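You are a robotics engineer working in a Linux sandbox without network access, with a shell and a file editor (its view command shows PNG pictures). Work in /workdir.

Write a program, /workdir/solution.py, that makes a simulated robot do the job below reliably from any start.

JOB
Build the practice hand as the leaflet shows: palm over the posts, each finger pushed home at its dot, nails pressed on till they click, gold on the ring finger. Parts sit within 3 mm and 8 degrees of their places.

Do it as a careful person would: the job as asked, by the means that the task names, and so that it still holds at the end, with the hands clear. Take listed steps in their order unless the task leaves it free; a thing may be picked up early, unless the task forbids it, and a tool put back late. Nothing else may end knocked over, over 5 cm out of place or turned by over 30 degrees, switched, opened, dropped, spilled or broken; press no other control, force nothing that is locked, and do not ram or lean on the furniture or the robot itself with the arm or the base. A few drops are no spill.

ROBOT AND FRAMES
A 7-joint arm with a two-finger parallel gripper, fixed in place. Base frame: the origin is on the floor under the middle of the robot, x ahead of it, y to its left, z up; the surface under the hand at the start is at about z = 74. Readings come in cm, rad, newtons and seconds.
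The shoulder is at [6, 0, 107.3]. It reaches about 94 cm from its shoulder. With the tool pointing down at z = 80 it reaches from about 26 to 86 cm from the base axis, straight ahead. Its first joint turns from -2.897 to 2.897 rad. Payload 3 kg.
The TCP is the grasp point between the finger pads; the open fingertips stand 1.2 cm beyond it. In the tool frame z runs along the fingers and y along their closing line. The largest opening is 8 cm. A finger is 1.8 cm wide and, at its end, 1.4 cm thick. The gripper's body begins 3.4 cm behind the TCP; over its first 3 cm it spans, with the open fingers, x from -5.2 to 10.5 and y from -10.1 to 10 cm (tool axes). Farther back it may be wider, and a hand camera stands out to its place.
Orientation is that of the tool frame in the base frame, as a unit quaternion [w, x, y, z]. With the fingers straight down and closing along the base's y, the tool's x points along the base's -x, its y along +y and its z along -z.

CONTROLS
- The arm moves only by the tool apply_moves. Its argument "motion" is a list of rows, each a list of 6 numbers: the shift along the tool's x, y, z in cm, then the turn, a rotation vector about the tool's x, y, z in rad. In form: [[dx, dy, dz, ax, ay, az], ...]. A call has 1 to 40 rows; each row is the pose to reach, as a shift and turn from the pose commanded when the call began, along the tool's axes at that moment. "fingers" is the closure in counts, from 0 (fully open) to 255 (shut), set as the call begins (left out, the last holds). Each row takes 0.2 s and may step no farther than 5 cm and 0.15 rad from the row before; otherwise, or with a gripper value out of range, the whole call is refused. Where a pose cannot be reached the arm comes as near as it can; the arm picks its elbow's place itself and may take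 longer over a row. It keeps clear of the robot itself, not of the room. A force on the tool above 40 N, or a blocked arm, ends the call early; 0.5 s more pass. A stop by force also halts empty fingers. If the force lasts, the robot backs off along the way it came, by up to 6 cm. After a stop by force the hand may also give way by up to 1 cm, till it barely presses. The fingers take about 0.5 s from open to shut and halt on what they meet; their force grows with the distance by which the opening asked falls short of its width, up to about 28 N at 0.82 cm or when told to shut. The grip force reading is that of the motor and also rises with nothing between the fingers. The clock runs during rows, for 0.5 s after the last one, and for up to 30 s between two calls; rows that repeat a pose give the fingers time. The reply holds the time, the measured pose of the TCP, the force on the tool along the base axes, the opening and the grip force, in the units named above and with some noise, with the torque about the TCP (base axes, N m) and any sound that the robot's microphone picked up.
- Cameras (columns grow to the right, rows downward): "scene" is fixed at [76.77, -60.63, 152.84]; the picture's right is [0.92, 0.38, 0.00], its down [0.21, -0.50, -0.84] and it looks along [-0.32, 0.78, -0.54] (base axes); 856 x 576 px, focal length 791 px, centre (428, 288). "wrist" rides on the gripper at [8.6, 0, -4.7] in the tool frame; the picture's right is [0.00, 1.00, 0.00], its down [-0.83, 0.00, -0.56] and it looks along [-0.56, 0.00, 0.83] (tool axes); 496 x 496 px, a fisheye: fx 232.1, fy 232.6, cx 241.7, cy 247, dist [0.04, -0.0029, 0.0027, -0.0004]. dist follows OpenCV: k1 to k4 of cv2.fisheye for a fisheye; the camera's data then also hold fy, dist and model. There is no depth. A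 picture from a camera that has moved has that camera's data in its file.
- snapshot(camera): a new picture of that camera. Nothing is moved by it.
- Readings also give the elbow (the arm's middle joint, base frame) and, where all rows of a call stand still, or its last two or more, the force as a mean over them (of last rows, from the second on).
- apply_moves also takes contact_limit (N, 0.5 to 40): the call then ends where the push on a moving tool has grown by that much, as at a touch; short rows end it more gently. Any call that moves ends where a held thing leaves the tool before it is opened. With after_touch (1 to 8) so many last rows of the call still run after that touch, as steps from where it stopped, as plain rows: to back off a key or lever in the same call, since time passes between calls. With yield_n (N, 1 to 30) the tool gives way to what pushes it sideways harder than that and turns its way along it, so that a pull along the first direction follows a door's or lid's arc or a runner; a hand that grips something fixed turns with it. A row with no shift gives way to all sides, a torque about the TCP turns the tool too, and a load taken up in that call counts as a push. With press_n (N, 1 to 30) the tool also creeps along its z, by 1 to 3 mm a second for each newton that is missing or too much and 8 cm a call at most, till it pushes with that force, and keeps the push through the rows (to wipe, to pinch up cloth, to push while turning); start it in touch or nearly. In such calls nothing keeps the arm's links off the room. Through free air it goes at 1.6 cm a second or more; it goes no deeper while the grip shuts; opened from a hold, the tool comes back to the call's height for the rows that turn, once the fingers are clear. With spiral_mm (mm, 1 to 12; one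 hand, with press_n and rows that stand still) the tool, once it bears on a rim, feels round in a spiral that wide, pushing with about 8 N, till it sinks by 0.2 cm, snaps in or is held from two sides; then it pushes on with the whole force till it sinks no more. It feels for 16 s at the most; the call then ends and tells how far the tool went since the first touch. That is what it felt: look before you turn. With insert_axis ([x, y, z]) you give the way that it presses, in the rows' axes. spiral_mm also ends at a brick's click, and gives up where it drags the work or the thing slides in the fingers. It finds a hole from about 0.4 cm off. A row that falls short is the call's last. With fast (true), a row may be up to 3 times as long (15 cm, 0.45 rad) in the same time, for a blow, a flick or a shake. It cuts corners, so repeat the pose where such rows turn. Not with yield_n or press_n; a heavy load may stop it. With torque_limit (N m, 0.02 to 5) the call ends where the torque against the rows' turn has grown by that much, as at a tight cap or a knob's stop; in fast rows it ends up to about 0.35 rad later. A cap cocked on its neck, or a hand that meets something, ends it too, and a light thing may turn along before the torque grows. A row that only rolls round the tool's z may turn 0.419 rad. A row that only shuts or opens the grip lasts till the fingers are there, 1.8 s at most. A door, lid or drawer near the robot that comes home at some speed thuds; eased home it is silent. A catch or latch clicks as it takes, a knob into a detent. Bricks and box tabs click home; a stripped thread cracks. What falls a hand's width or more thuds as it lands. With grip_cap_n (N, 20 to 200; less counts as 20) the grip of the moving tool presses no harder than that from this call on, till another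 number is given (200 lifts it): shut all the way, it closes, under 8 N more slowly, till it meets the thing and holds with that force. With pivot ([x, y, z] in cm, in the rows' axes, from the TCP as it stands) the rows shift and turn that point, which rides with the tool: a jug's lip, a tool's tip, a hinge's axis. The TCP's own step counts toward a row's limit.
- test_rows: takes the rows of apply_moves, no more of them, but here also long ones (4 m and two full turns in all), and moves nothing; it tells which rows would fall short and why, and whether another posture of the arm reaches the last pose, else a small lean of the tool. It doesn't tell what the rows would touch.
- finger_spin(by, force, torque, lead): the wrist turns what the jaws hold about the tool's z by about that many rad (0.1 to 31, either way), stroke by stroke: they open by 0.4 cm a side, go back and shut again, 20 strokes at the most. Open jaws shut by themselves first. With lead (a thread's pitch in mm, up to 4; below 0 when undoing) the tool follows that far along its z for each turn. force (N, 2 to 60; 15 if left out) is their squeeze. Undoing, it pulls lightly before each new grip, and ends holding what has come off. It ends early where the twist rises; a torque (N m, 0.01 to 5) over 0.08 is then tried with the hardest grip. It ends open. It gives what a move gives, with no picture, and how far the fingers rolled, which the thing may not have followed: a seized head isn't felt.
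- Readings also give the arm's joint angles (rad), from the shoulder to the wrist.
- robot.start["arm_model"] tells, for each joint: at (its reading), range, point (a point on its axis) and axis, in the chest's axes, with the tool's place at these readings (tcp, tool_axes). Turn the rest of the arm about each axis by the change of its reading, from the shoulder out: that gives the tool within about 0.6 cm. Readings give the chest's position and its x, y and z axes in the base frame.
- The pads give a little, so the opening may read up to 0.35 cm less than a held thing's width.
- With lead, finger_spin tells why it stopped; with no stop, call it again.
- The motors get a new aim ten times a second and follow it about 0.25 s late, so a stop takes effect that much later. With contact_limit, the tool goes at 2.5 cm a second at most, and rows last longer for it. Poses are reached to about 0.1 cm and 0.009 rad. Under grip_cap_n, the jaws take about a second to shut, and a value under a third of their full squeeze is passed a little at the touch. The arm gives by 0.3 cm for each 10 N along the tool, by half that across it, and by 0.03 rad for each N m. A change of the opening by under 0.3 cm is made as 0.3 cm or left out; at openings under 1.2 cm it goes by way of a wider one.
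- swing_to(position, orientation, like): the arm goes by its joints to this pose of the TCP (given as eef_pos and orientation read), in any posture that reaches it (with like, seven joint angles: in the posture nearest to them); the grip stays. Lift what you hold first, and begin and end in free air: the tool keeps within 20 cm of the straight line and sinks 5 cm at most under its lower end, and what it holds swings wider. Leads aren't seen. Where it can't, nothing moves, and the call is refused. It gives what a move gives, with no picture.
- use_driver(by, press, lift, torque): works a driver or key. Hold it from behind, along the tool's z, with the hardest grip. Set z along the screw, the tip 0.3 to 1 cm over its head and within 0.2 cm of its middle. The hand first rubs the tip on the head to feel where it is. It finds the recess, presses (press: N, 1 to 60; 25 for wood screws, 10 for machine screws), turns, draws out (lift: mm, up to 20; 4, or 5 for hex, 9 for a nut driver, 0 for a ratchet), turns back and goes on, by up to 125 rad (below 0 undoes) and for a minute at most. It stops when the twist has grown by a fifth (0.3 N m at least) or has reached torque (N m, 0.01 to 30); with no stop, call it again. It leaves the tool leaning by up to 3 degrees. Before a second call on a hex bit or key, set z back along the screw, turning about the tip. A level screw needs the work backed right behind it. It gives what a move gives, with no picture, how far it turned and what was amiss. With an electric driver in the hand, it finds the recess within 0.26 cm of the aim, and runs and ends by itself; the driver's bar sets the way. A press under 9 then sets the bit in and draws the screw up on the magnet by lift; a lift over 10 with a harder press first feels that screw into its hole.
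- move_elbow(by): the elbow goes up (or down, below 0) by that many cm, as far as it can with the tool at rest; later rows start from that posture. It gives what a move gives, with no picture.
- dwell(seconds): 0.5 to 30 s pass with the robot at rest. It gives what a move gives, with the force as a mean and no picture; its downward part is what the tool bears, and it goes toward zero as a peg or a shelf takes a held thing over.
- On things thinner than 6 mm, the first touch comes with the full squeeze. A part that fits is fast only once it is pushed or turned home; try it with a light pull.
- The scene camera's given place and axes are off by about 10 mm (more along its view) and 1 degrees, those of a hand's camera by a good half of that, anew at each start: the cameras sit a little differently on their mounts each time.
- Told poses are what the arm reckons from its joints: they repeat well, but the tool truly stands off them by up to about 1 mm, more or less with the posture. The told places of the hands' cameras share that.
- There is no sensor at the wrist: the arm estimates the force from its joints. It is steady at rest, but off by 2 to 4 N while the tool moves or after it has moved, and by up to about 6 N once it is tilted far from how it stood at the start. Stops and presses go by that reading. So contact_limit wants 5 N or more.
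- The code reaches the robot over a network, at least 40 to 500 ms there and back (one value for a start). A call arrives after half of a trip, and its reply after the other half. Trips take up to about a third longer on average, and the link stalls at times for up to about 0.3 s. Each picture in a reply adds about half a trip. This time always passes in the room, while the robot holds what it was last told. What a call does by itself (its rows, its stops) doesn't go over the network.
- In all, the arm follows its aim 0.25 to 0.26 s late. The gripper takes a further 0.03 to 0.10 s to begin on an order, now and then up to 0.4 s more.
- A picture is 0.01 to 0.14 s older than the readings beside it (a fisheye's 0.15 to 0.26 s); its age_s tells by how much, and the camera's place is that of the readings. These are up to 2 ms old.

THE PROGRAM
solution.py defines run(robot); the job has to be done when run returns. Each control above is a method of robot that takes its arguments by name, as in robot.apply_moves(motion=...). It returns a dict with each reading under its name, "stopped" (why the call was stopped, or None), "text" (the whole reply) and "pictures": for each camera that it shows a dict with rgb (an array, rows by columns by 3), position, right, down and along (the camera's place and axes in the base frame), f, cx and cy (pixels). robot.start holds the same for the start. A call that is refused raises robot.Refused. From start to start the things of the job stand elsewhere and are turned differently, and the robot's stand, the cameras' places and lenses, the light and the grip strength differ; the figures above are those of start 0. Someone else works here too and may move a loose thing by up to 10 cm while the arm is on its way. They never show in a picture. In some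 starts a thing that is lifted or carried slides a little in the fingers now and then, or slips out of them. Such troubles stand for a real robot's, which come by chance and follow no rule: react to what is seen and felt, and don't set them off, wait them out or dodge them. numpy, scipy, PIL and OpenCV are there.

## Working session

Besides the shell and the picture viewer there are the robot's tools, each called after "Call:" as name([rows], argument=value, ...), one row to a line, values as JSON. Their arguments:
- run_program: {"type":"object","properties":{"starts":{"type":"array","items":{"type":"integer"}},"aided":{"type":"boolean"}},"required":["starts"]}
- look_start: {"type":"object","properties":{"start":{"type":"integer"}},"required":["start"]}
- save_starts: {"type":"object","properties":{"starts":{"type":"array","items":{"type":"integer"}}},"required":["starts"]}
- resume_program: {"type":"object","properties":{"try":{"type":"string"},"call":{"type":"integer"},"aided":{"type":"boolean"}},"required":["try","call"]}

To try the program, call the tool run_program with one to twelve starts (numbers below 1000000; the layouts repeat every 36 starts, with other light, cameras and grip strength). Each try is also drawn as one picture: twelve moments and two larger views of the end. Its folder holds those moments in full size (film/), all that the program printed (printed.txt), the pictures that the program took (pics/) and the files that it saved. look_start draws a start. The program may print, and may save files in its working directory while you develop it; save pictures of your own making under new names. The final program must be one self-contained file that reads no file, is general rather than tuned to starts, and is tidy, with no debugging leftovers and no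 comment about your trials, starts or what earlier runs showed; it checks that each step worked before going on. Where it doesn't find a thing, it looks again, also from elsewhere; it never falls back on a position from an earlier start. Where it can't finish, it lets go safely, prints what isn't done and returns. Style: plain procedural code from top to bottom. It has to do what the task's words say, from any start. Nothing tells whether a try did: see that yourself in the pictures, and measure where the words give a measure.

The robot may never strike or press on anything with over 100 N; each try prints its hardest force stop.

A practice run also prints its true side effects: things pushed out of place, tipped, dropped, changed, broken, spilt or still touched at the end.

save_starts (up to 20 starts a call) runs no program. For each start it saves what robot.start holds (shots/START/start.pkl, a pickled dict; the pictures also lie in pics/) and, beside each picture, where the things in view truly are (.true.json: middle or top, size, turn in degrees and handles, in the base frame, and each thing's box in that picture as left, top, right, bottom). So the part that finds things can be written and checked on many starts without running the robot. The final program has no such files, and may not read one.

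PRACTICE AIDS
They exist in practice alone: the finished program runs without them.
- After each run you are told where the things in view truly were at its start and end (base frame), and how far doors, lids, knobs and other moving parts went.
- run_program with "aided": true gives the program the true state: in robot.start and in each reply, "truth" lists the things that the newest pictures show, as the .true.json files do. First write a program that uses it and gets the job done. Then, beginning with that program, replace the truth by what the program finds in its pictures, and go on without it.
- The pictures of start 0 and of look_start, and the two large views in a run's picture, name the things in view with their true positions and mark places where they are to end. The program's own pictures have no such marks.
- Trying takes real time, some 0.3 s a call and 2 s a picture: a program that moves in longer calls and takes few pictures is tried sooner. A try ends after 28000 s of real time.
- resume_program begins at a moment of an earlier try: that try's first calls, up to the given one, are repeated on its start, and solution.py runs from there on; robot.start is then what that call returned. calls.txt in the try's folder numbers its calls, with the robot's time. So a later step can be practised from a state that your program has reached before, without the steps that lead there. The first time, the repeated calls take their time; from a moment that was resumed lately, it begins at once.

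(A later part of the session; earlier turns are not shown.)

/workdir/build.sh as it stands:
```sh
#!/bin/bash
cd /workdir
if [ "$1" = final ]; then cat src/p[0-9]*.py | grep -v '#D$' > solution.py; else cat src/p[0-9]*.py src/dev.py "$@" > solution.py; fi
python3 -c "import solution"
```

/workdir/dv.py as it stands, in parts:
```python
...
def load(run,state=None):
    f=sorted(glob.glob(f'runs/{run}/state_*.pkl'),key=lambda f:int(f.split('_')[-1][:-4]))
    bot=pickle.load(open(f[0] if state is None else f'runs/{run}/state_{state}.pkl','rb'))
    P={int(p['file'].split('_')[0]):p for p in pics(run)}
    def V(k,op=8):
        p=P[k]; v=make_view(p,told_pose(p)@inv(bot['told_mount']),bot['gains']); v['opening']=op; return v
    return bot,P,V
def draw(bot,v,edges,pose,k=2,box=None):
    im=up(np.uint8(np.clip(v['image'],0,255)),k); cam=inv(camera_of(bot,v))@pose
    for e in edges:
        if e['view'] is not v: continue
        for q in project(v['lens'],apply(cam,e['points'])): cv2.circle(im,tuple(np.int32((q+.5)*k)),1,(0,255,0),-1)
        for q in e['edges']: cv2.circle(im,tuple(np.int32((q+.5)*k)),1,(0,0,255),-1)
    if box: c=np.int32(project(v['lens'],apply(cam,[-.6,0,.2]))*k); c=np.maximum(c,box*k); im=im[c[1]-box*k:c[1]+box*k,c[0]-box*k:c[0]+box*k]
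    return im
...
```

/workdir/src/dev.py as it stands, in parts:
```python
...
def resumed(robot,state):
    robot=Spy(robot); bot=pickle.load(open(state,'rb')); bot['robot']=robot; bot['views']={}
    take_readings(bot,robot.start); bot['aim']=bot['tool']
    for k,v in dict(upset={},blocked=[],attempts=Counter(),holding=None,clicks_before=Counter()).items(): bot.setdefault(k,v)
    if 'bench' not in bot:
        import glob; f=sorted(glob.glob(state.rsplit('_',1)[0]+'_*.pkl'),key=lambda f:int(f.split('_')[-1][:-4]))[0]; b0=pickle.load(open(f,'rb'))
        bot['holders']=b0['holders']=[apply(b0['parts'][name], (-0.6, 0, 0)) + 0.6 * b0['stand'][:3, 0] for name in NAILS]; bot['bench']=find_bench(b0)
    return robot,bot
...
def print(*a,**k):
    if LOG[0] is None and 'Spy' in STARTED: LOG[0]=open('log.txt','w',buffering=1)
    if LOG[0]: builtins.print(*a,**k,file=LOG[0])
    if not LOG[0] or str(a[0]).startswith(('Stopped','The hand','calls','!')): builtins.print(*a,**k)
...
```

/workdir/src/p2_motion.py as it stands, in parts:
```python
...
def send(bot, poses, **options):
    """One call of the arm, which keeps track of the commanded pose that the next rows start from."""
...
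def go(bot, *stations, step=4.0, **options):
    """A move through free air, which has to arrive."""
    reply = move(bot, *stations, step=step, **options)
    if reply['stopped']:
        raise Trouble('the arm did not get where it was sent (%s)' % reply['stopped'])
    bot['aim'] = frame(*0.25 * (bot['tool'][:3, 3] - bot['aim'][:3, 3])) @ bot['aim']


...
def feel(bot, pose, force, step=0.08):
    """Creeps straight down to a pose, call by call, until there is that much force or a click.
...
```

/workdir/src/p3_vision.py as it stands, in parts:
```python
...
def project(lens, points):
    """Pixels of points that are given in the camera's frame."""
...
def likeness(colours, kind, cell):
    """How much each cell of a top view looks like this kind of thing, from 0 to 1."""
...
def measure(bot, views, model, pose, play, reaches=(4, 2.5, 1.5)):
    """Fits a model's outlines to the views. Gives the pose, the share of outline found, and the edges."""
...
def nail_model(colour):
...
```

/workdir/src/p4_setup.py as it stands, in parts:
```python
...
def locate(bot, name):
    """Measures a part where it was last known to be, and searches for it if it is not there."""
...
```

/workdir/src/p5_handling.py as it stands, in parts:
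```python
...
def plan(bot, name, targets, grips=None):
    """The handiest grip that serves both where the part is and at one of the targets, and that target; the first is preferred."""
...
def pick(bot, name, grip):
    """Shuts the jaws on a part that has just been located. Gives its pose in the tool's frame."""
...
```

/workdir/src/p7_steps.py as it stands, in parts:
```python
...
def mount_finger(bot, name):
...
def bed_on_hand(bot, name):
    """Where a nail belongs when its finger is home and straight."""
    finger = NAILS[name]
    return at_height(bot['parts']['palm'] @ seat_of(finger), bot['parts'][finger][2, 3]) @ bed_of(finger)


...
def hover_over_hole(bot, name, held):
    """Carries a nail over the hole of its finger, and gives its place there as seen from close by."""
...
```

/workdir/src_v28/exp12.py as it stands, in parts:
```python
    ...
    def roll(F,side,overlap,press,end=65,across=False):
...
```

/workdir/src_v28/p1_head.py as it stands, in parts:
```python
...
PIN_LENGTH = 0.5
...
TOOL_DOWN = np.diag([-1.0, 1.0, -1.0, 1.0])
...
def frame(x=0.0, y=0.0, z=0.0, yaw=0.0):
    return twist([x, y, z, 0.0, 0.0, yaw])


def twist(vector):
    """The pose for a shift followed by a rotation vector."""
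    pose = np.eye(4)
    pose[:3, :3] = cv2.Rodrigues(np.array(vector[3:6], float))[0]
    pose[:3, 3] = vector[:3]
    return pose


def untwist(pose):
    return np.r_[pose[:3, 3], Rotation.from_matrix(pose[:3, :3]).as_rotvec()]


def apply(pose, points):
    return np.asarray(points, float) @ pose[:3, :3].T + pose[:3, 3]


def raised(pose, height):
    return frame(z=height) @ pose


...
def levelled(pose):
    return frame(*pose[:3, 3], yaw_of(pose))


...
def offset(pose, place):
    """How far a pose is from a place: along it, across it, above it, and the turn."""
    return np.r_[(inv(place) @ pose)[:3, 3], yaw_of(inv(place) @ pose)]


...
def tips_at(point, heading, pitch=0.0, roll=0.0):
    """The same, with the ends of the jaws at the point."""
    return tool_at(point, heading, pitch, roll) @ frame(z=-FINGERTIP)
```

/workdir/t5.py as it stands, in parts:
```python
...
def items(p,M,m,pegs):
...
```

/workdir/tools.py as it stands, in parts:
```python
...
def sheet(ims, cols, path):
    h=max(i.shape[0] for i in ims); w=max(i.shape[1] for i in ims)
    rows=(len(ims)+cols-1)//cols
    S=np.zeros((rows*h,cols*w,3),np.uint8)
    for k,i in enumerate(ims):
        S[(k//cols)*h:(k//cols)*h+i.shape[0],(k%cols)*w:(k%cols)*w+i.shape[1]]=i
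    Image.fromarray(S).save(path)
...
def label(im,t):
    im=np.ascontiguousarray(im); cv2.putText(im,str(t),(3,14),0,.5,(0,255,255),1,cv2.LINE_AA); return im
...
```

View /workdir/tmp/a.png

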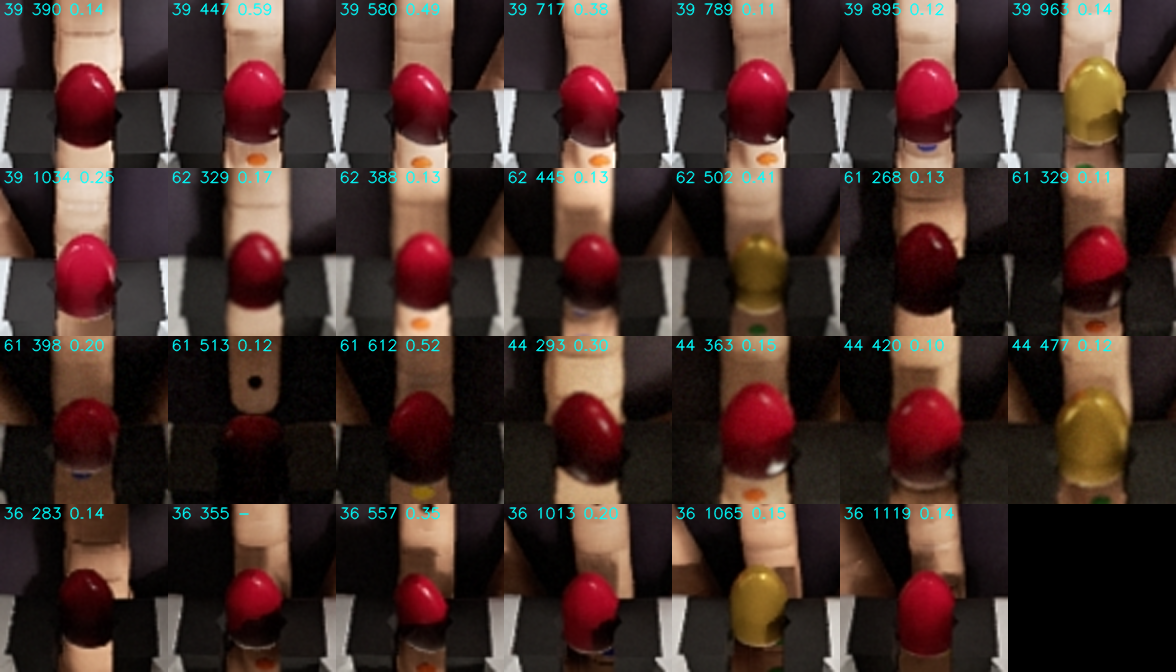

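```bash
cd /workdir && awk '/===== the nail of the index/{f=1} /===== the nail of the middle/{f=0} f' runs/036_start39/log.txt | grep -v "elbow\|palm\|pin shows\|trail\|pinch\|^   inspect \|   plan\|   finger" | cut -c1-105 | awk '/feel/{n++; last=$0; next} {if(n) print last " x" n; n=0; print}' | sed 's/^ *//' | head -110
```

```text
===== the nail of the index finger 382 723.2
hand 0.87 0.9 (56.33 50.84 75.30 | 45.1) 
loose fit 0.88 (71.64 14.14 76.15 | 39.0 lean 0.2 1.0)
inspected red nail 2  (71.64 14.14 76.16 | 39.1) 
confirm red nail 2 1.0 (0.02 -0.01 0.00 | -0.5)
gripped red nail 2 1.23 (0.01 0.02 -0.01 | 0.1)
hole 1.0 (0.03 0.01 0.00 | 0.0)
feel [0.02 0.08 0.59] [-0.6  1.1  5.3] [0. 0.] x4
pin 0 0 (0.08 0.01 0.59 | -0.1 lean 0.0 -0.2)
feel [0.01 0.03 0.41] [-0.6  0.8  4.6] [0. 0.] x6
pin 0.17 0.0 (0.20 0.00 0.41 | -0.1 lean 0.0 -0.2)
feel [-0.01  0.04  0.33] [ 0.4 -3.3  4.8] [0. 0.] x6
pin 0.09 0.15 (0.12 0.17 0.33 | -0.1)
hand 0.93 0.82 (56.38 50.90 75.28 | 45.0) 
nail on red nail 2 0.58 0.3 (-0.17 -0.42 0.14 | -38.9)
hand 0.87 0.82 (56.34 50.85 75.29 | 45.1) 
loose fit 0.99 (48.62 34.88 76.97 | 54.4 lean 5.5 -57.5)
inspected red nail 2  (48.62 34.88 76.97 | 54.4 lean 5.5 -57.5) 
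gripped red nail 2 1.45 (0.02 0.02 0.00 | 0.1 lean -0.2 -0.1)
#440 {} [53.42, 30.81, 79.56] F [1.4, -0.9, 1.0] w 0.0 row 8: the held thing left the tool; the 
Trying again: the arm did not get where it was sent (stopped in row 8: the held thing left the tool; the 
hand 0.19 0.18 (57.86 50.25 75.15 | 45.1) 
loose fit 0.93 (57.93 49.77 75.35 | 55.2 lean -1.0 -0.1)
hand 0.84 0.92 (57.90 49.86 75.34 | 55.4) 
confirm index 1.0 (-0.05 0.01 0.00 | 0.1)
#458 {'contact_limit': 8} [53.03, 33.16, 77.78] F [1.0, -1.5, 1.8] w 2.3 row 5: changed by as much 
gripped index 1.45 (-0.06 0.06 0.02 | -0.3 lean 0.3 -0.0)
pushed index 0.13 (0.04 0.07 0.01 | 0.1 lean -0.2 -0.0) [-0.3, -4.2, 1.8]
hand 0.91 0.88 (57.91 49.93 75.32 | 55.7) 
search red nail 2 0.88 (51.98 30.47 75.70 | -116.7)
loose fit 0.96 (51.88 30.48 75.71 | -116.1 lean 1.5 -5.1)
inspected red nail 2 UPSET (51.88 30.50 75.66 | -116.1) 
gripped red nail 2 1.23 (-0.04 -0.00 -0.01 | -0.2 lean 0.2 -0.1)
set down red nail 2 (-0.03 0.07 -0.12 | -0.1 lean 0.1 -0.2)
hand 0.87 0.9 (57.91 49.93 75.32 | 55.6) 
loose fit 0.98 (67.58 19.84 74.92 | -52.7 lean 8.4 -7.6)
inspected red nail 2 UPSET (67.55 19.85 74.84 | -52.7) 
hand 0.86 0.86 (57.92 49.93 75.30 | 55.6) 
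loose fit 0.76 (66.07 22.61 75.10 | 112.2 lean 17.0 -11.3)
inspected red nail 2  (66.12 22.63 75.10 | 109.4 lean 0.7 -14.0) 
confirm red nail 2 0.69 (0.20 0.00 0.00 | 0.3)
gripped red nail 2 1.18 (-0.01 -0.04 0.03 | -0.3 lean 0.2 -0.1)
hole 1.0 (0.06 0.00 0.00 | -0.0)
feel [-0.04  0.    0.49] [-2.2 -2.1  5.2] [0. 0.] x5
pin 0 0 (-0.00 0.03 0.49 | 0.3 lean -0.2 -0.1)
feel [-0.04 -0.04  0.48] [-0.2  0.2  4.7] [0. 0.] x5
pin 0.17 0.0 (0.12 0.03 0.48 | 0.3 lean -0.2 -0.1)
feel [-0.05 -0.08  0.37] [-3.3 -4.   4.8] [0. 0.] x7
pin 0.09 0.15 (-0.00 0.18 0.37 | 0.3 lean -0.2 -0.1)
feel [-0.03  0.05  0.43] [-3.1 -2.7  6.4] [0. 0.] x5
pin -0.08 0.15 (-0.05 0.19 0.43 | 0.3 lean -0.2 -0.0)
feel [-0.   -0.05  0.32] [-2.  -2.3  4.9] [0. 0.] x8
pin -0.17 0.0 (-0.22 -0.01 0.32 | 0.3 lean -0.2 -0.1)
feel [ 0.06 -0.04  0.57] [-4.1 -2.   6. ] [0. 0.] x5
pin -0.09 -0.15 (-0.11 -0.22 0.57 | 0.1 lean -0.2 -0.1)
feel [ 0.   -0.04  0.7 ] [-1.   0.8  4.8] [0. 0.] x3
pin 0.09 -0.15 (0.05 -0.16 0.70 | 0.1 lean -0.2 -0.1)
feel [ 0.03 -0.03  0.73] [-0.8 -0.4  4.4] [0. 0.] x3
pin 0.34 0.0 (0.32 -0.04 0.73 | 0.1 lean -0.3 -0.0)
feel [-0.04  0.    0.68] [-0.2  0.2  4.1] [0. 0.] x3
pin 0.28 0.2 (0.27 0.23 0.68 | 0.3 lean -0.2 -0.1)
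feel [0.07 0.03 0.74] [-0.9 -1.5  4.2] [0. 0.] x2
pin 0.11 0.32 (0.15 0.26 0.74 | 0.3 lean -0.2 -0.1)
feel [-0.05  0.03  0.6 ] [-5.  -2.2  5.6] [0. 0.] x5
pin -0.11 0.32 (-0.08 0.37 0.60 | 0.3 lean -0.2 -0.1)
feel [-0.04  0.04  0.7 ] [-2.5 -1.4  5.4] [0. 0.] x3
pin -0.28 0.2 (-0.24 0.25 0.70 | 0.3 lean -0.2 -0.1)
feel [-0.07 -0.01  0.7 ] [-0.4 -3.3  5.5] [0. 0.] x3
pin -0.34 0.0 (-0.36 0.06 0.70 | 0.3 lean -0.2 -0.1)
feel [-0.06 -0.01  0.72] [-1.9 -1.7  5.4] [0. 0.] x3
pin -0.28 -0.2 (-0.29 -0.15 0.72 | 0.1 lean -0.2 -0.1)
feel [ 0.04 -0.04  0.68] [-1.3 -0.4  5. ] [0. 0.] x3
pin -0.11 -0.32 (-0.13 -0.37 0.68 | 0.1 lean -0.2 -0.1)
feel [-0.   -0.05  0.68] [-2.  -4.2 11.7] [0. 0.] x4
pin 0.11 -0.32 (0.06 -0.34 0.68 | 0.1 lean -0.4 -0.1)
feel [ 0.01 -0.05  0.64] [-0.7 -2.4  6.2] [0. 0.] x4
pin 0.28 -0.2 (0.23 -0.23 0.64 | 0.1 lean -0.2 -0.1)
feel [ 0.02 -0.01  0.62] [-0.6  0.5  5.4] [0. 0.] x3
pin 0 0 (-0.00 -0.03 0.62 | 0.1 lean -0.2 -0.0)
#640 {'contact_limit': 5} [67.52, 19.72, 76.37] F [1.6, 0.4, 1.2] w 0.78 row 8: changed by as much 
#641 {'contact_limit': 5} [67.52, 19.67, 76.37] F [2.3, 0.4, 1.4] w 0.78 row 4: changed by as much 
set down red nail 2 (0.04 -0.04 0.27 | 0.1 lean -0.2 -0.0)
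Trying again: the pin of the red nail 2 does not find its hole
hand 0.9 0.85 (57.94 49.93 75.30 | 56.1) 
loose fit 0.99 (67.39 19.56 75.15 | 81.1 lean 21.3 -11.8)
inspected red nail 2  (67.39 19.57 75.10 | 78.4 lean 0.7 -14.0) 
confirm red nail 2 0.64 (0.19 -0.07 -0.00 | -1.5)
gripped red nail 2 1.15 (-0.05 0.02 -0.04 | -0.1)
hole 1.0 (0.05 0.02 0.00 | 0.0)
feel [ 0.02 -0.    0.38] [-1.2  2.   4.7] [0. 0.] x6
pin 0 0 (0.00 -0.02 0.38 | 0.1 lean -0.1 0.1)
hand 0.92 0.85 (57.95 49.95 75.32 | 56.0) 
nail on red nail 2 0.0 0.23 (0.23 -0.05 -0.52 | 9.3)
hand 0.86 0.9 (57.92 49.91 75.31 | 56.2) 
loose fit 1.0 (54.42 29.45 75.71 | -6.2 lean 0.3 -4.8)
inspected red nail 2 UPSET (54.40 29.45 75.66 | -6.2) 
gripped red nail 2 1.23 (0.03 -0.00 -0.03 | -0.1 lean 0.0 0.2)
#690 {'contact_limit': 5} [67.21, 20.27, 75.91] F [1.3, -1.2, -0.9] w 1.23 row 11: changed by as mu
set down red nail 2 (-0.01 0.03 -0.07 | 0.2 lean 0.1 -0.2)
hand 0.79 0.89 (57.90 49.94 75.33 | 56.3) 
loose fit 0.97 (67.55 19.82 74.98 | -51.7 lean 9.7 -7.9)
inspected red nail 2 UPSET (67.52 19.82 74.89 | -51.7) 
hand 0.85 0.89 (57.93 49.91 75.36 | 56.2) 
loose fit 1.0 (65.86 21.72 75.13 | 130.8 lean -1.5 -13.6)
inspected red nail 2  (65.86 21.72 75.10 | 131.2 lean -0.1 -14.0) 
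confirm red nail 2 0.96 (0.11 -0.01 0.00 | 1.3)
gripped red nail 2 1.23 (-0.04 -0.02 -0.00 | -0.0 lean 0.0 0.1)
hole 1.0 (-0.06 -0.01 0.00 | -0.0)
feel [-0.01 -0.01  0.11] [ 0.2 -2.5  0.8] [0. 0.] x8
pin 0 0 (-0.00 0.01 0.11 | 0.0 lean 0.1 -0.2)
```

```bash
cd /workdir && grep -ln "spiral" src/*.py src_v1*/*.py runs/*/solution.py 2>/dev/null | tr '\n' ' '; grep -h "spiral" runs/*/solution.py | sort | uniq -c | cut -c1-220; grep -h -i "spiral\|felt\|sank" runs/*/printed.txt runs/*/log.txt 2>/dev/null | cut -c1-260 | head -12; for d in runs/029_* runs/036_*; do echo -n "${d#runs/}: "; grep -h "inspected .*nail.* 76\.[012]" $d/log.txt | grep -v UPSET | grep -o " 76\.[012][0-9] |" | tr -d '|\n'; echo -n "   palm"; grep -h "^   hand" $d/log.txt | awk '{s+=$6;n++} END{printf " %.2f",s/n}'; echo -n " finger z"; grep -h "^   finger" $d/log.txt | awk '{s+=$7;n++} END{printf " %.2f\n",s/n}'; done
```

```text
029_start24:  76.05  76.12  76.03  76.10  76.10    palm 75.29 finger z 0.04
029_start36:  76.10  76.09  76.12  76.08    palm 75.27 finger z 0.07
029_start56:  76.11  76.15  76.16  76.10  76.14    palm 75.38 finger z 0.05
029_start61:  76.08  76.10  76.07  76.04  76.06    palm 75.29 finger z 0.03
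036_start38:  76.08  76.09  76.10  76.15  76.13    palm 75.35 finger z 0.04
036_start39:  76.13  76.16  76.13  76.17  76.08    palm 75.33 finger z 0.06
036_start44:  76.07  76.15  76.07  76.05  76.08    palm 75.27 finger z 0.07
036_start49:  76.02  76.01  76.01  76.05    palm 75.26 finger z 0.06
036_start62:  76.17  76.11  76.10  76.05    palm 75.30 finger z 0.06
036_start69:  76.09  76.06  76.07  76.06  76.10    palm 75.31 finger z 0.06
```

```bash
cd /workdir && for d in runs/029_* runs/036_*; do echo -n "${d#runs/}: "; grep -B1 "snap\|click" $d/log.txt | grep feel | sed 's/.*\] \[\(.*\)\] \[.*/\1/' | awk '{printf "%s ",$NF}'; echo; done; grep -m2 "snap\|click" runs/036_start62/log.txt | cut -c1-200; ls runs/036_start62/*.pkl | tr '\n' ' '; grep -n "" runs/036_start62/calls.txt | sed -n 1,3p
```

```text
029_start24: 16.8 15.1 20. 8.5 20.4 
029_start36: 17.2 13.9 14.9 11.2 
029_start56: 15. 14.4 18.2 18.3 17.9 
029_start61: 16.2 13. 11.3 13.7 14.2 
036_start38: 15.8 11.5 14.6 12.3 12.9 
036_start39: 11.5 16.2 12. 18.3 17.7 
036_start44: 13.7 15.6 12.9 18.8 
036_start49: 15.4 19.5 9.3 17.5 11.2 
036_start62: 11.5 15.2 18.4 
036_start69: 12.3 21.8 13.5 11.8 9. 
      #319 {} [47.86, 30.84, 78.17] F [0.6, 0.5, 20.5] w 0.0 None snap
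      #373 {} [40.31, 27.51, 78.17] F [-1.4, 2.5, 21.0] w 0.0 None snap
runs/036_start62/state_129.pkl runs/036_start62/state_206.pkl runs/036_start62/state_237.pkl runs/036_start62/state_26.pkl runs/036_start62/state_269.pkl runs/036_start62/state_325.pkl runs/036_start62/state_379.pkl runs/036_start62/state_434.pkl runs/036_start62/state_65.pkl runs/036_start62/state_97.pkl 1:1 2.9 s apply_moves
2:2 3.1 s snapshot
3:3 4.9 s apply_moves
```

```bash
cd /workdir && cat > src/exp18.py <<'E'
def run(robot):
    robot,bot=resumed(robot,'/workdir/runs/036_start62/state_434.pkl')
    name='gold nail'; mount_finger(bot,'ring'); locate(bot,name)
    grip,_=plan(bot,name,[bed_on_hand(bot,name)]); held=pick(bot,name,grip)
    go(bot, raised(bot['aim'], PIN_LENGTH + 0.3), step=0.3)
    bed=hover_over_hole(bot,name,held); go(bot, raised(bed, 2.0) @ inv(held), step=0.8)
    def where(): return offset(bot['tool']@held,bed)[:3].round(2)
    def spiral(x,y,n=8,mm=4):
        place=bed@frame(x,y); go(bot,raised(place,.9)@inv(held),step=.3); go(bot,raised(place,.65)@inv(held),step=.3); t=bot['reply']['time']
        r=send(bot,[bot['aim']]*3,press_n=n,spiral_mm=mm); bot['aim']=bot['tool']
        print('! spiral',x,y,n,where(),r['force'],r['width'],round(r['time']-t,1),r['stopped'],'|',[l for l in r['text'].split('\n') if 'spiral' in l or 'felt' in l or 'touch' in l][:2])
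        go(bot,raised(bot['tool'],.9),step=.3)
    for x,y in [(0,0),(.2,0),(0,.2),(-.2,0),(0,-.2),(.25,.2),(-.25,-.2)]: spiral(x,y)
    print(bot['reply']['text'])
    for axis in (0,1):
        out=[]
        for d in (-.4,-.3,-.2,-.1,0,.1,.2,.3,.4):
            place=bed@frame(*np.roll((d,0),axis)); go(bot,raised(place,.8)@inv(held),step=.3); feel(bot,place@inv(held),4); out.append(where().tolist()); go(bot,raised(place,.8)@inv(held),step=.3)
        print('! line',axis,out)
    hover_over_hole(bot,name,held)
E
./build.sh src/exp18.py
```

```text
(no output)
```

Call:
resume_program(try="036_start62", call=434, aided=true)

```text
start 62: the program crashed; ended at 950 s after 33 calls; force stops 5, the hardest at 62 N; side effects: hand ring nail is still touched; picture: runs/037_start62/film.png
truly, at the start (base frame, cm): practice stand middle [47.9, 39.4, 76.2], turned -40.0 degrees; practice palm middle [67.6, 26.7, 75.9], turned 149.0 degrees; practice ring finger middle [19.3, 68.6, 75.4], turned -60.0 degrees; practice thumb middle [21.4, 64.5, 75.4], turned -67.0 degrees; practice middle finger middle [23.3, 60.8, 75.4], turned -63.0 degrees; practice little finger middle [25.2, 57.1, 75.4], turned -58.0 degrees; practice index finger middle [30.1, 50.9, 75.3], turned -80.0 degrees; practice nail middle [68.9, 13.3, 76.0], turned -47.0 degrees; practice nail middle [71.5, 15.8, 76.0], turned -47.0 degrees; practice nail middle [74.2, 18.2, 76.0], turned -47.0 degrees; practice nail middle [76.8, 20.7, 76.0], turned -47.0 degrees; practice nail middle [79.5, 23.1, 76.0], turned -47.0 degrees; palm board middle [69.7, 23.9, 75.0], turned -47.0 degrees
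truly, at the end (base frame, cm): practice stand middle [42.1, 36.6, 76.2], turned -39.0 degrees; practice palm middle [44.4, 39.2, 76.6], turned -38.0 degrees; practice ring finger middle [35.9, 33.4, 76.1], turned -49.0 degrees; practice thumb middle [47.3, 32.6, 76.1], turned 20.0 degrees; practice middle finger middle [38.0, 30.8, 76.1], turned -34.0 degrees; practice little finger middle [35.0, 36.6, 76.1], turned -64.0 degrees; practice index finger middle [41.3, 30.1, 76.1], turned -18.0 degrees; practice nail middle [48.1, 30.4, 76.6], turned 18.0 degrees; practice nail middle [40.2, 27.0, 76.6], turned -19.0 degrees; practice nail middle [35.9, 27.7, 76.6], turned -33.0 degrees; practice nail middle [33.0, 30.0, 76.8], turned -47.0 degrees; practice nail middle [79.4, 23.1, 76.0], turned -47.0 degrees; finger board middle [23.4, 60.5, 74.3], turned -63.0 degrees; palm board middle [69.7, 23.9, 75.0], turned -47.0 degrees; practice hand leaflet middle [68.0, 59.5, 87.3], turned -40.0 degrees
! spiral 0 0 8 [ 0.16 -0.32  0.17] [-0.6, 0.7, 3.9] 1.23 5.1 stopped in row 3: the force on the tool passed its limit at 40 N (the readings are from after the stop); the commanded pose is now the measured one | ['the tool went since the first touch: [0.36, -0.15, 0.0]']
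! spiral 0.2 0 8 [0.18 0.01 0.16] [1.0, 2.6, 2.2] 1.23 17.6 None | ['the tool went since the first touch: [0.02, -0.01, -0.2]']
! spiral 0 0.2 8 [0.04 0.16 0.17] [-0.2, 0.6, 3.9] 1.23 6.8 stopped in row 3: the force on the tool passed its limit at 49 N (the readings are from after the stop); the commanded pose is now the measured one | ['the tool went since the first touch: [0.01, -0.09, -0.18]']
! spiral -0.2 0 8 [-0.7  -0.46  0.16] [-0.1, 1.0, 3.5] 1.23 7.5 stopped in row 3: the force on the tool passed its limit at 62 N (the readings are from after the stop); the commanded pose is now the measured one | ['the tool went since the first touch: [-0.1, -0.65, -0.19]']
Traceback (most recent call last):
  File "solution.py", line 1605, in run
    for x,y in [(0,0),(.2,0),(0,.2),(-.2,0),(0,-.2),(.25,.2),(-.25,-.2)]: spiral(x,y)
                                                                          ~~~~~~^^^^^
  File "solution.py", line 1604, in spiral
    go(bot,raised(bot['tool'],.9),step=.3)
    ~~^^^^^^^^^^^^^^^^^^^^^^^^^^^^^^^^^^^^
  File "solution.py", line 221, in go
    raise Trouble('the arm did not get where it was sent (%s)' % reply['stopped'])
<run_path>.Trouble: the arm did not get where it was sent (stopped in row 2: the force on the tool passed its limit at 40 N (the readings are from after the stop); the commanded pose is now the measured one)
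```

```bash
cd /workdir && python3 - <<'E'
s=open('src/exp18.py').read()
s=s.replace("    for x,y in [(0,0),(.2,0),(0,.2),(-.2,0),(0,-.2),(.25,.2),(-.25,-.2)]: spiral(x,y)\n    print(bot['reply']['text'])\n","")
s=s.replace("        print('! line',axis,out)\n","        print('! line',axis,out)\n        if axis==0: bed=hover_over_hole(bot,name,held); go(bot, raised(bed, 2.0) @ inv(held), step=0.8)\n")
s=s.replace("for d in (-.4,-.3,-.2,-.1,0,.1,.2,.3,.4):","for d in (0,.1,-.1,.2,-.2,.3,-.3,.4,-.4,0):")
open('src/exp18.py','w').write(s)
E
./build.sh src/exp18.py && tail -12 solution.py
```

```text
    def spiral(x,y,n=8,mm=4):
        place=bed@frame(x,y); go(bot,raised(place,.9)@inv(held),step=.3); go(bot,raised(place,.65)@inv(held),step=.3); t=bot['reply']['time']
        r=send(bot,[bot['aim']]*3,press_n=n,spiral_mm=mm); bot['aim']=bot['tool']
        print('! spiral',x,y,n,where(),r['force'],r['width'],round(r['time']-t,1),r['stopped'],'|',[l for l in r['text'].split('\n') if 'spiral' in l or 'felt' in l or 'touch' in l][:2])
        go(bot,raised(bot['tool'],.9),step=.3)
    for axis in (0,1):
        out=[]
        for d in (0,.1,-.1,.2,-.2,.3,-.3,.4,-.4,0):
            place=bed@frame(*np.roll((d,0),axis)); go(bot,raised(place,.8)@inv(held),step=.3); feel(bot,place@inv(held),4); out.append(where().tolist()); go(bot,raised(place,.8)@inv(held),step=.3)
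        print('! line',axis,out)
        if axis==0: bed=hover_over_hole(bot,name,held); go(bot, raised(bed, 2.0) @ inv(held), step=0.8)
    hover_over_hole(bot,name,held)
```

Call:
resume_program(try="036_start62", call=434, aided=true)

```text
start 62: the program ran to its end; ended at 1126 s after 183 calls; force stops 0; side effects: hand ring nail is still touched; picture: runs/038_start62/film.png
truly, at the start (base frame, cm): practice stand middle [47.9, 39.4, 76.2], turned -40.0 degrees; practice palm middle [67.6, 26.7, 75.9], turned 149.0 degrees; practice ring finger middle [19.3, 68.6, 75.4], turned -60.0 degrees; practice thumb middle [21.4, 64.5, 75.4], turned -67.0 degrees; practice middle finger middle [23.3, 60.8, 75.4], turned -63.0 degrees; practice little finger middle [25.2, 57.1, 75.4], turned -58.0 degrees; practice index finger middle [30.1, 50.9, 75.3], turned -80.0 degrees; practice nail middle [68.9, 13.3, 76.0], turned -47.0 degrees; practice nail middle [71.5, 15.8, 76.0], turned -47.0 degrees; practice nail middle [74.2, 18.2, 76.0], turned -47.0 degrees; practice nail middle [76.8, 20.7, 76.0], turned -47.0 degrees; practice nail middle [79.5, 23.1, 76.0], turned -47.0 degrees; palm board middle [69.7, 23.9, 75.0], turned -47.0 degrees
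truly, at the end (base frame, cm): practice stand middle [42.1, 36.5, 76.2], turned -39.0 degrees; practice palm middle [44.2, 39.2, 76.7], turned -39.0 degrees; practice ring finger middle [35.8, 33.3, 76.1], turned -44.0 degrees; practice thumb middle [47.2, 32.6, 76.1], turned 22.0 degrees; practice middle finger middle [37.9, 30.9, 76.1], turned -32.0 degrees; practice little finger middle [34.9, 36.7, 76.1], turned -61.0 degrees; practice index finger middle [41.1, 30.1, 76.1], turned -15.0 degrees; practice nail middle [48.0, 30.4, 76.6], turned 20.0 degrees; practice nail middle [40.3, 27.0, 76.6], turned -16.0 degrees; practice nail middle [35.9, 27.7, 76.6], turned -31.0 degrees; practice nail middle [34.3, 32.1, 79.4], turned -48.0 degrees; practice nail middle [79.4, 23.1, 76.0], turned -47.0 degrees; finger board middle [23.4, 60.5, 74.3], turned -63.0 degrees; palm board middle [69.7, 23.9, 75.0], turned -47.0 degrees; practice hand leaflet middle [68.0, 59.5, 87.3], turned -40.0 degrees
! line 0 [[-0.12, 0.03, 0.5], [0.01, -0.03, 0.15], [-0.14, 0.04, 0.39], [0.14, 0.02, 0.32], [-0.16, -0.03, 0.46], [0.31, 0.05, 0.45], [-0.34, -0.07, 0.37], [0.31, 0.02, 0.4], [-0.48, 0.02, 0.32], [0.01, 0.02, 0.22]]
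! line 1 [[0.03, -0.06, 0.17], [-0.0, 0.15, 0.33], [0.0, -0.07, 0.15], [-0.02, 0.23, 0.38], [0.02, -0.19, 0.13], [-0.01, 0.33, 0.35], [0.0, -0.33, 0.42], [0.04, 0.4, 0.42], [0.02, -0.44, 0.35], [0.08, 0.02, 0.43]]
```

```bash
cd /workdir && grep "feel" runs/038_start62/log.txt | head -48 | cut -c12-62 | paste - - ; for d in runs/036_*; do awk '/^   hole/{f=1;n=0} /feel/&&f{n++; if(n==3){print $0}} /^   pin 0 0/{f=0}' $d/log.txt | sed 's/.*feel \[\([^]]*\)\].*/\1/' | awk '{printf "(%.2f %.2f) ",$1,$2}'; echo; done
```

```text
[-0.11 -0.06  0.77] [-0.4 -0.6 -0.3] [0. 0.]	[-0.1  -0.05  0.64] [-1.9 -0.5  1.8] [0. 0.]
[-0.08 -0.07  0.55] [-1.1 -0.6  1.7] [0. 0.]	[-0.11 -0.07  0.5 ] [-0.7  1.3  3.7] [0. 0.]
[-0.1  -0.06  0.5 ] [-0.6  1.   5.2] [0. 0.]	[-0.03 -0.04  0.72] [ 1.2 -0.9  2.3] [0. 0.]
[-0.04 -0.06  0.63] [-0.1  0.3  1.8] [0. 0.]	[-0.06 -0.06  0.53] [-0.5  0.3  1.8] [0. 0.]
[-0.06 -0.05  0.43] [0.  1.6 1.4] [0. 0.]	[-0.06 -0.05  0.36] [-0.7  1.3  1.6] [0. 0.]
[-0.07 -0.05  0.26] [-0.7  0.6  1.9] [0. 0.]	[-0.07 -0.05  0.21] [-0.7  0.4  2.5] [0. 0.]
[-0.04 -0.08  0.15] [-2.  -0.9  7.2] [0. 0.]	[-0.02  0.02  0.78] [ 0.   0.2 -0.2] [0. 0.]
[-0.01  0.03  0.68] [-0.9 -1.1  0.3] [0. 0.]	[-0.01  0.02  0.59] [-1.5  0.7 -0.1] [0. 0.]
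[-0.    0.02  0.49] [-1.6 -0.1  1.2] [0. 0.]	[-0.    0.02  0.48] [-2.  -0.8  3.8] [0. 0.]
[-0.05 -0.    0.39] [-1.9 -3.1  6.3] [0. 0.]	[-0.04 -0.01  0.73] [ 0.7 -0.3  0.7] [0. 0.]
[-0.03 -0.01  0.61] [ 0.5 -0.9  2.4] [0. 0.]	[-0.03  0.01  0.51] [-0.1 -0.1  1.5] [0. 0.]
[-0.05  0.    0.43] [0.4 1.5 0. ] [0. 0.]	[-0.07 -0.02  0.39] [-0.2  0.9  2.1] [0. 0.]
[-0.05 -0.03  0.32] [-3.3 -3.   5.5] [0. 0.]	[0.01 0.01 0.68] [ 1.2 -0.8  1.1] [0. 0.]
[ 0.04 -0.    0.58] [ 0.  -1.8  0.3] [0. 0.]	[ 0.05 -0.    0.49] [-0.5 -2.   1.7] [0. 0.]
[0.05 0.01 0.46] [-1.5 -1.7  3.5] [0. 0.]	[0.05 0.01 0.46] [-1.6 -1.9  4.8] [0. 0.]
[-0.02  0.02  0.68] [-0.4 -0.5 -0.3] [0. 0.]	[-0.04  0.    0.6 ] [-0.3  0.1 -0.8] [0. 0.]
[-0.03  0.03  0.48] [-1.2 -0.6  1.2] [0. 0.]	[-0.03  0.04  0.45] [-1.3 -1.4  4.1] [0. 0.]
[ 0.03 -0.04  0.72] [ 0.4  1.2 -0.6] [0. 0.]	[ 0.02 -0.01  0.61] [ 0.9  0.5 -0.3] [0. 0.]
[ 0.01 -0.04  0.52] [1.1 0.3 0.6] [0. 0.]	[ 0.03 -0.05  0.42] [0.9 1.9 2.1] [0. 0.]
[ 0.03 -0.05  0.41] [0.6 1.6 4. ] [0. 0.]	[ 0.02 -0.08  0.37] [-1.9 -0.4  7.9] [0. 0.]
[-0.04 -0.01  0.69] [ 0.3  0.4 -0.8] [0. 0.]	[-0.04 -0.01  0.59] [ 0.2 -0.1 -0.8] [0. 0.]
[-0.03 -0.02  0.5 ] [1.  0.9 1.4] [0. 0.]	[-0.04 -0.02  0.45] [0.1 1.  3.3] [0. 0.]
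[-0.04 -0.02  0.45] [0.2 1.2 3.8] [0. 0.]	[-0.08 -0.05  0.4 ] [-0.2  0.5  6.5] [0. 0.]
[-0.01  0.    0.66] [-0.2  0.2  0. ] [0. 0.]	[-0.03  0.    0.6 ] [ 0.4 -1.4  0.8] [0. 0.]
(0.04 -0.02) (0.04 0.05) (0.09 0.03) (0.05 0.06) (0.07 -0.00) 
(0.04 -0.01) (0.02 0.08) (-0.05 0.01) (-0.01 -0.01) (-0.05 0.01) (-0.02 -0.05) (0.01 -0.09) (0.02 0.07) 
(0.07 -0.00) (-0.06 0.02) (0.01 -0.03) (-0.01 0.01) 
(0.06 0.02) (0.04 0.03) (0.00 0.06) (-0.00 0.02) (0.05 0.00) 
(0.07 0.09) (0.08 0.11) (-0.01 0.13) (-0.01 0.11) 
(0.01 0.01) (0.02 0.03) (0.01 -0.02) (0.08 -0.00) (0.08 0.03) 
```

```bash
cd /workdir && ./build.sh && cat > t27.py <<'E'
from dv import *
import re,sys
ims=[]
def inhand(bot,v,name,held):
    model=nail_model(name); model['centre']=(-.2,0,0.05)
    fits=[]
    for r in (-.35,0,.35):
        p=v['tool']@held@twist([0,0,0,r,0,0])
        p,share,edges=measure(bot,[v],model,p,PLAY,(5,3,2,1.5))
        fits.append((share,p,edges))
    return fits
PLAY=(0.03,0.05,0.1,0.3,0.03,0.03)
for run in sys.argv[1:]:
    bot,P,V=load(run)
    for k,p in P.items():
        if k==0: continue
        v=V(k,1.45); t=v['tool']
        pt=project(v['lens'],apply(inv(bot['mount']),[(0.6,0,0.75)]))[0].astype(int)
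        c=v['image'][pt[1]-2:pt[1]+3,pt[0]-2:pt[0]+3]
        sc={n:likeness(c,n,.1).mean() for n in('red','gold')}; name=max(sc,key=sc.get)
        if 79.8<t[2,3]<81.5 and sc[name]>.5:
            pitch=-untwist(inv(levelled(t))@t@TOOL_DOWN)[4]; lean=np.sin(pitch)
            held=inv(tips_at((-0.2 + lean, 0, -0.17 + 0.6 * abs(lean)), 0, pitch))
            fits=inhand(bot,v,name,held); out=[]
            for s,p_,e in fits:
                u=untwist(inv(t@held)@p_); out.append('%.2f y%5.2f z%5.2f r%4.0f w%3.0f'%(s,u[1],u[2],np.degrees(u[3]),np.degrees(u[5])))
            print(run[-2:],'%4d %3.0f'%(k,np.degrees(pitch)),' | '.join(out))
            s,p_,e=max(fits,key=lambda f:f[0]); ims.append(label(draw(bot,v,e,p_,3,33),'%s %d'%(run[-2:],k)))
sheet(ims[:30],6,'tmp/a.png')
E
python3 t27.py 036_start39 036_start62 036_start44 029_start36 036_start38
```

```text
39  390   0 0.88 y 0.02 z 0.08 r  -0 w  0 | 0.90 y 0.01 z 0.08 r   1 w -0 | 0.90 y-0.01 z 0.08 r   4 w -1
39  447   0 0.68 y-0.01 z 0.02 r  -8 w -0 | 0.70 y 0.01 z-0.03 r   3 w -1 | 0.70 y-0.00 z-0.02 r   1 w -1
39  580   0 0.76 y 0.05 z-0.00 r  22 w  2 | 0.78 y 0.04 z 0.00 r  22 w  2 | 0.76 y 0.04 z-0.00 r  23 w  1
39  717  -0 0.77 y 0.05 z 0.05 r  20 w  1 | 0.72 y 0.04 z 0.05 r  21 w  0 | 0.76 y 0.04 z 0.05 r  21 w  0
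39  789   0 0.82 y 0.03 z-0.01 r  -0 w  1 | 0.82 y 0.02 z-0.01 r   2 w  0 | 0.85 y 0.01 z-0.01 r   8 w -1
39  895   0 0.75 y 0.03 z-0.03 r   2 w -1 | 0.76 y 0.02 z-0.03 r   4 w -1 | 0.73 y 0.02 z-0.04 r   7 w -2
39  963  -0 0.97 y 0.00 z-0.10 r  -3 w -1 | 0.97 y 0.00 z-0.11 r  -3 w -1 | 0.98 y-0.02 z-0.10 r  -1 w -2
39 1034   0 0.85 y-0.00 z 0.12 r  -8 w  1 | 0.85 y-0.01 z 0.12 r  -8 w  0 | 0.85 y-0.02 z 0.12 r  -4 w -1
62  329   0 0.79 y 0.08 z-0.05 r  -5 w  1 | 0.77 y 0.08 z-0.05 r  -6 w  2 | 0.82 y 0.05 z-0.05 r   1 w -0
62  388   0 0.95 y 0.08 z-0.07 r   2 w  0 | 0.95 y 0.08 z-0.07 r  -0 w  1 | 0.95 y 0.08 z-0.07 r   1 w  0
62  445   0 0.59 y 0.04 z 0.07 r -17 w  1 | 0.59 y 0.03 z 0.07 r -15 w  1 | 0.59 y 0.05 z 0.06 r  -5 w  0
62  502   0 0.95 y 0.07 z-0.05 r  -4 w  2 | 0.95 y 0.07 z-0.06 r  -4 w  2 | 0.97 y 0.06 z-0.06 r  -2 w  2
44  293   0 0.69 y-0.00 z-0.01 r  25 w  1 | 0.71 y-0.02 z-0.01 r  24 w  0 | 0.65 y-0.02 z-0.02 r  27 w -0
44  363   0 0.65 y-0.02 z-0.14 r   1 w -1 | 0.66 y-0.01 z-0.14 r   3 w -0 | 0.63 y-0.00 z-0.12 r   7 w -1
44  420   0 0.57 y-0.05 z-0.03 r  -0 w -1 | 0.60 y-0.02 z 0.00 r   6 w -1 | 0.60 y-0.01 z-0.00 r   6 w -1
44  477   0 0.96 y-0.05 z-0.07 r   3 w -1 | 0.98 y-0.06 z-0.07 r   4 w -2 | 0.98 y-0.06 z-0.07 r   5 w -2
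36  283   0 0.84 y 0.02 z-0.02 r   6 w  0 | 0.87 y 0.01 z-0.03 r   8 w -0 | 0.84 y 0.01 z-0.03 r  11 w -1
36  355  -0 0.60 y-0.04 z 0.05 r -23 w  1 | 0.59 y 0.04 z 0.05 r  13 w -0 | 0.60 y 0.04 z 0.03 r  18 w -1
36  557   0 0.60 y 0.03 z 0.14 r  24 w  2 | 0.60 y 0.02 z 0.15 r  24 w  1 | 0.61 y-0.00 z 0.14 r  24 w  0
36 1013  -0 0.78 y 0.00 z 0.08 r   7 w -1 | 0.79 y-0.01 z 0.07 r   7 w -1 | 0.79 y-0.01 z 0.07 r   6 w -1
36 1065  -0 0.92 y 0.00 z-0.14 r  -3 w  1 | 0.92 y-0.00 z-0.14 r  -2 w  0 | 0.92 y-0.01 z-0.14 r   0 w -0
36 1119   0 1.00 y 0.02 z 0.16 r -12 w  1 | 1.00 y-0.00 z 0.16 r  -7 w -0 | 1.00 y-0.03 z 0.17 r   1 w -2
38  304   0 0.79 y-0.00 z-0.01 r   4 w  0 | 0.79 y-0.01 z-0.02 r   6 w -0 | 0.77 y-0.01 z-0.02 r   9 w -1
38  364   0 0.60 y-0.05 z 0.00 r -13 w  0 | 0.61 y-0.05 z-0.00 r  -9 w -0 | 0.61 y 0.03 z-0.01 r  18 w -2
38  421   9 0.69 y-0.03 z-0.06 r  -4 w  0 | 0.70 y-0.00 z-0.06 r   6 w -1 | 0.70 y 0.01 z-0.06 r   9 w -1
38  480  15 0.95 y-0.00 z-0.09 r  -6 w  1 | 0.91 y-0.03 z-0.09 r  -3 w -0 | 0.88 y-0.03 z-0.09 r  -2 w -1
```

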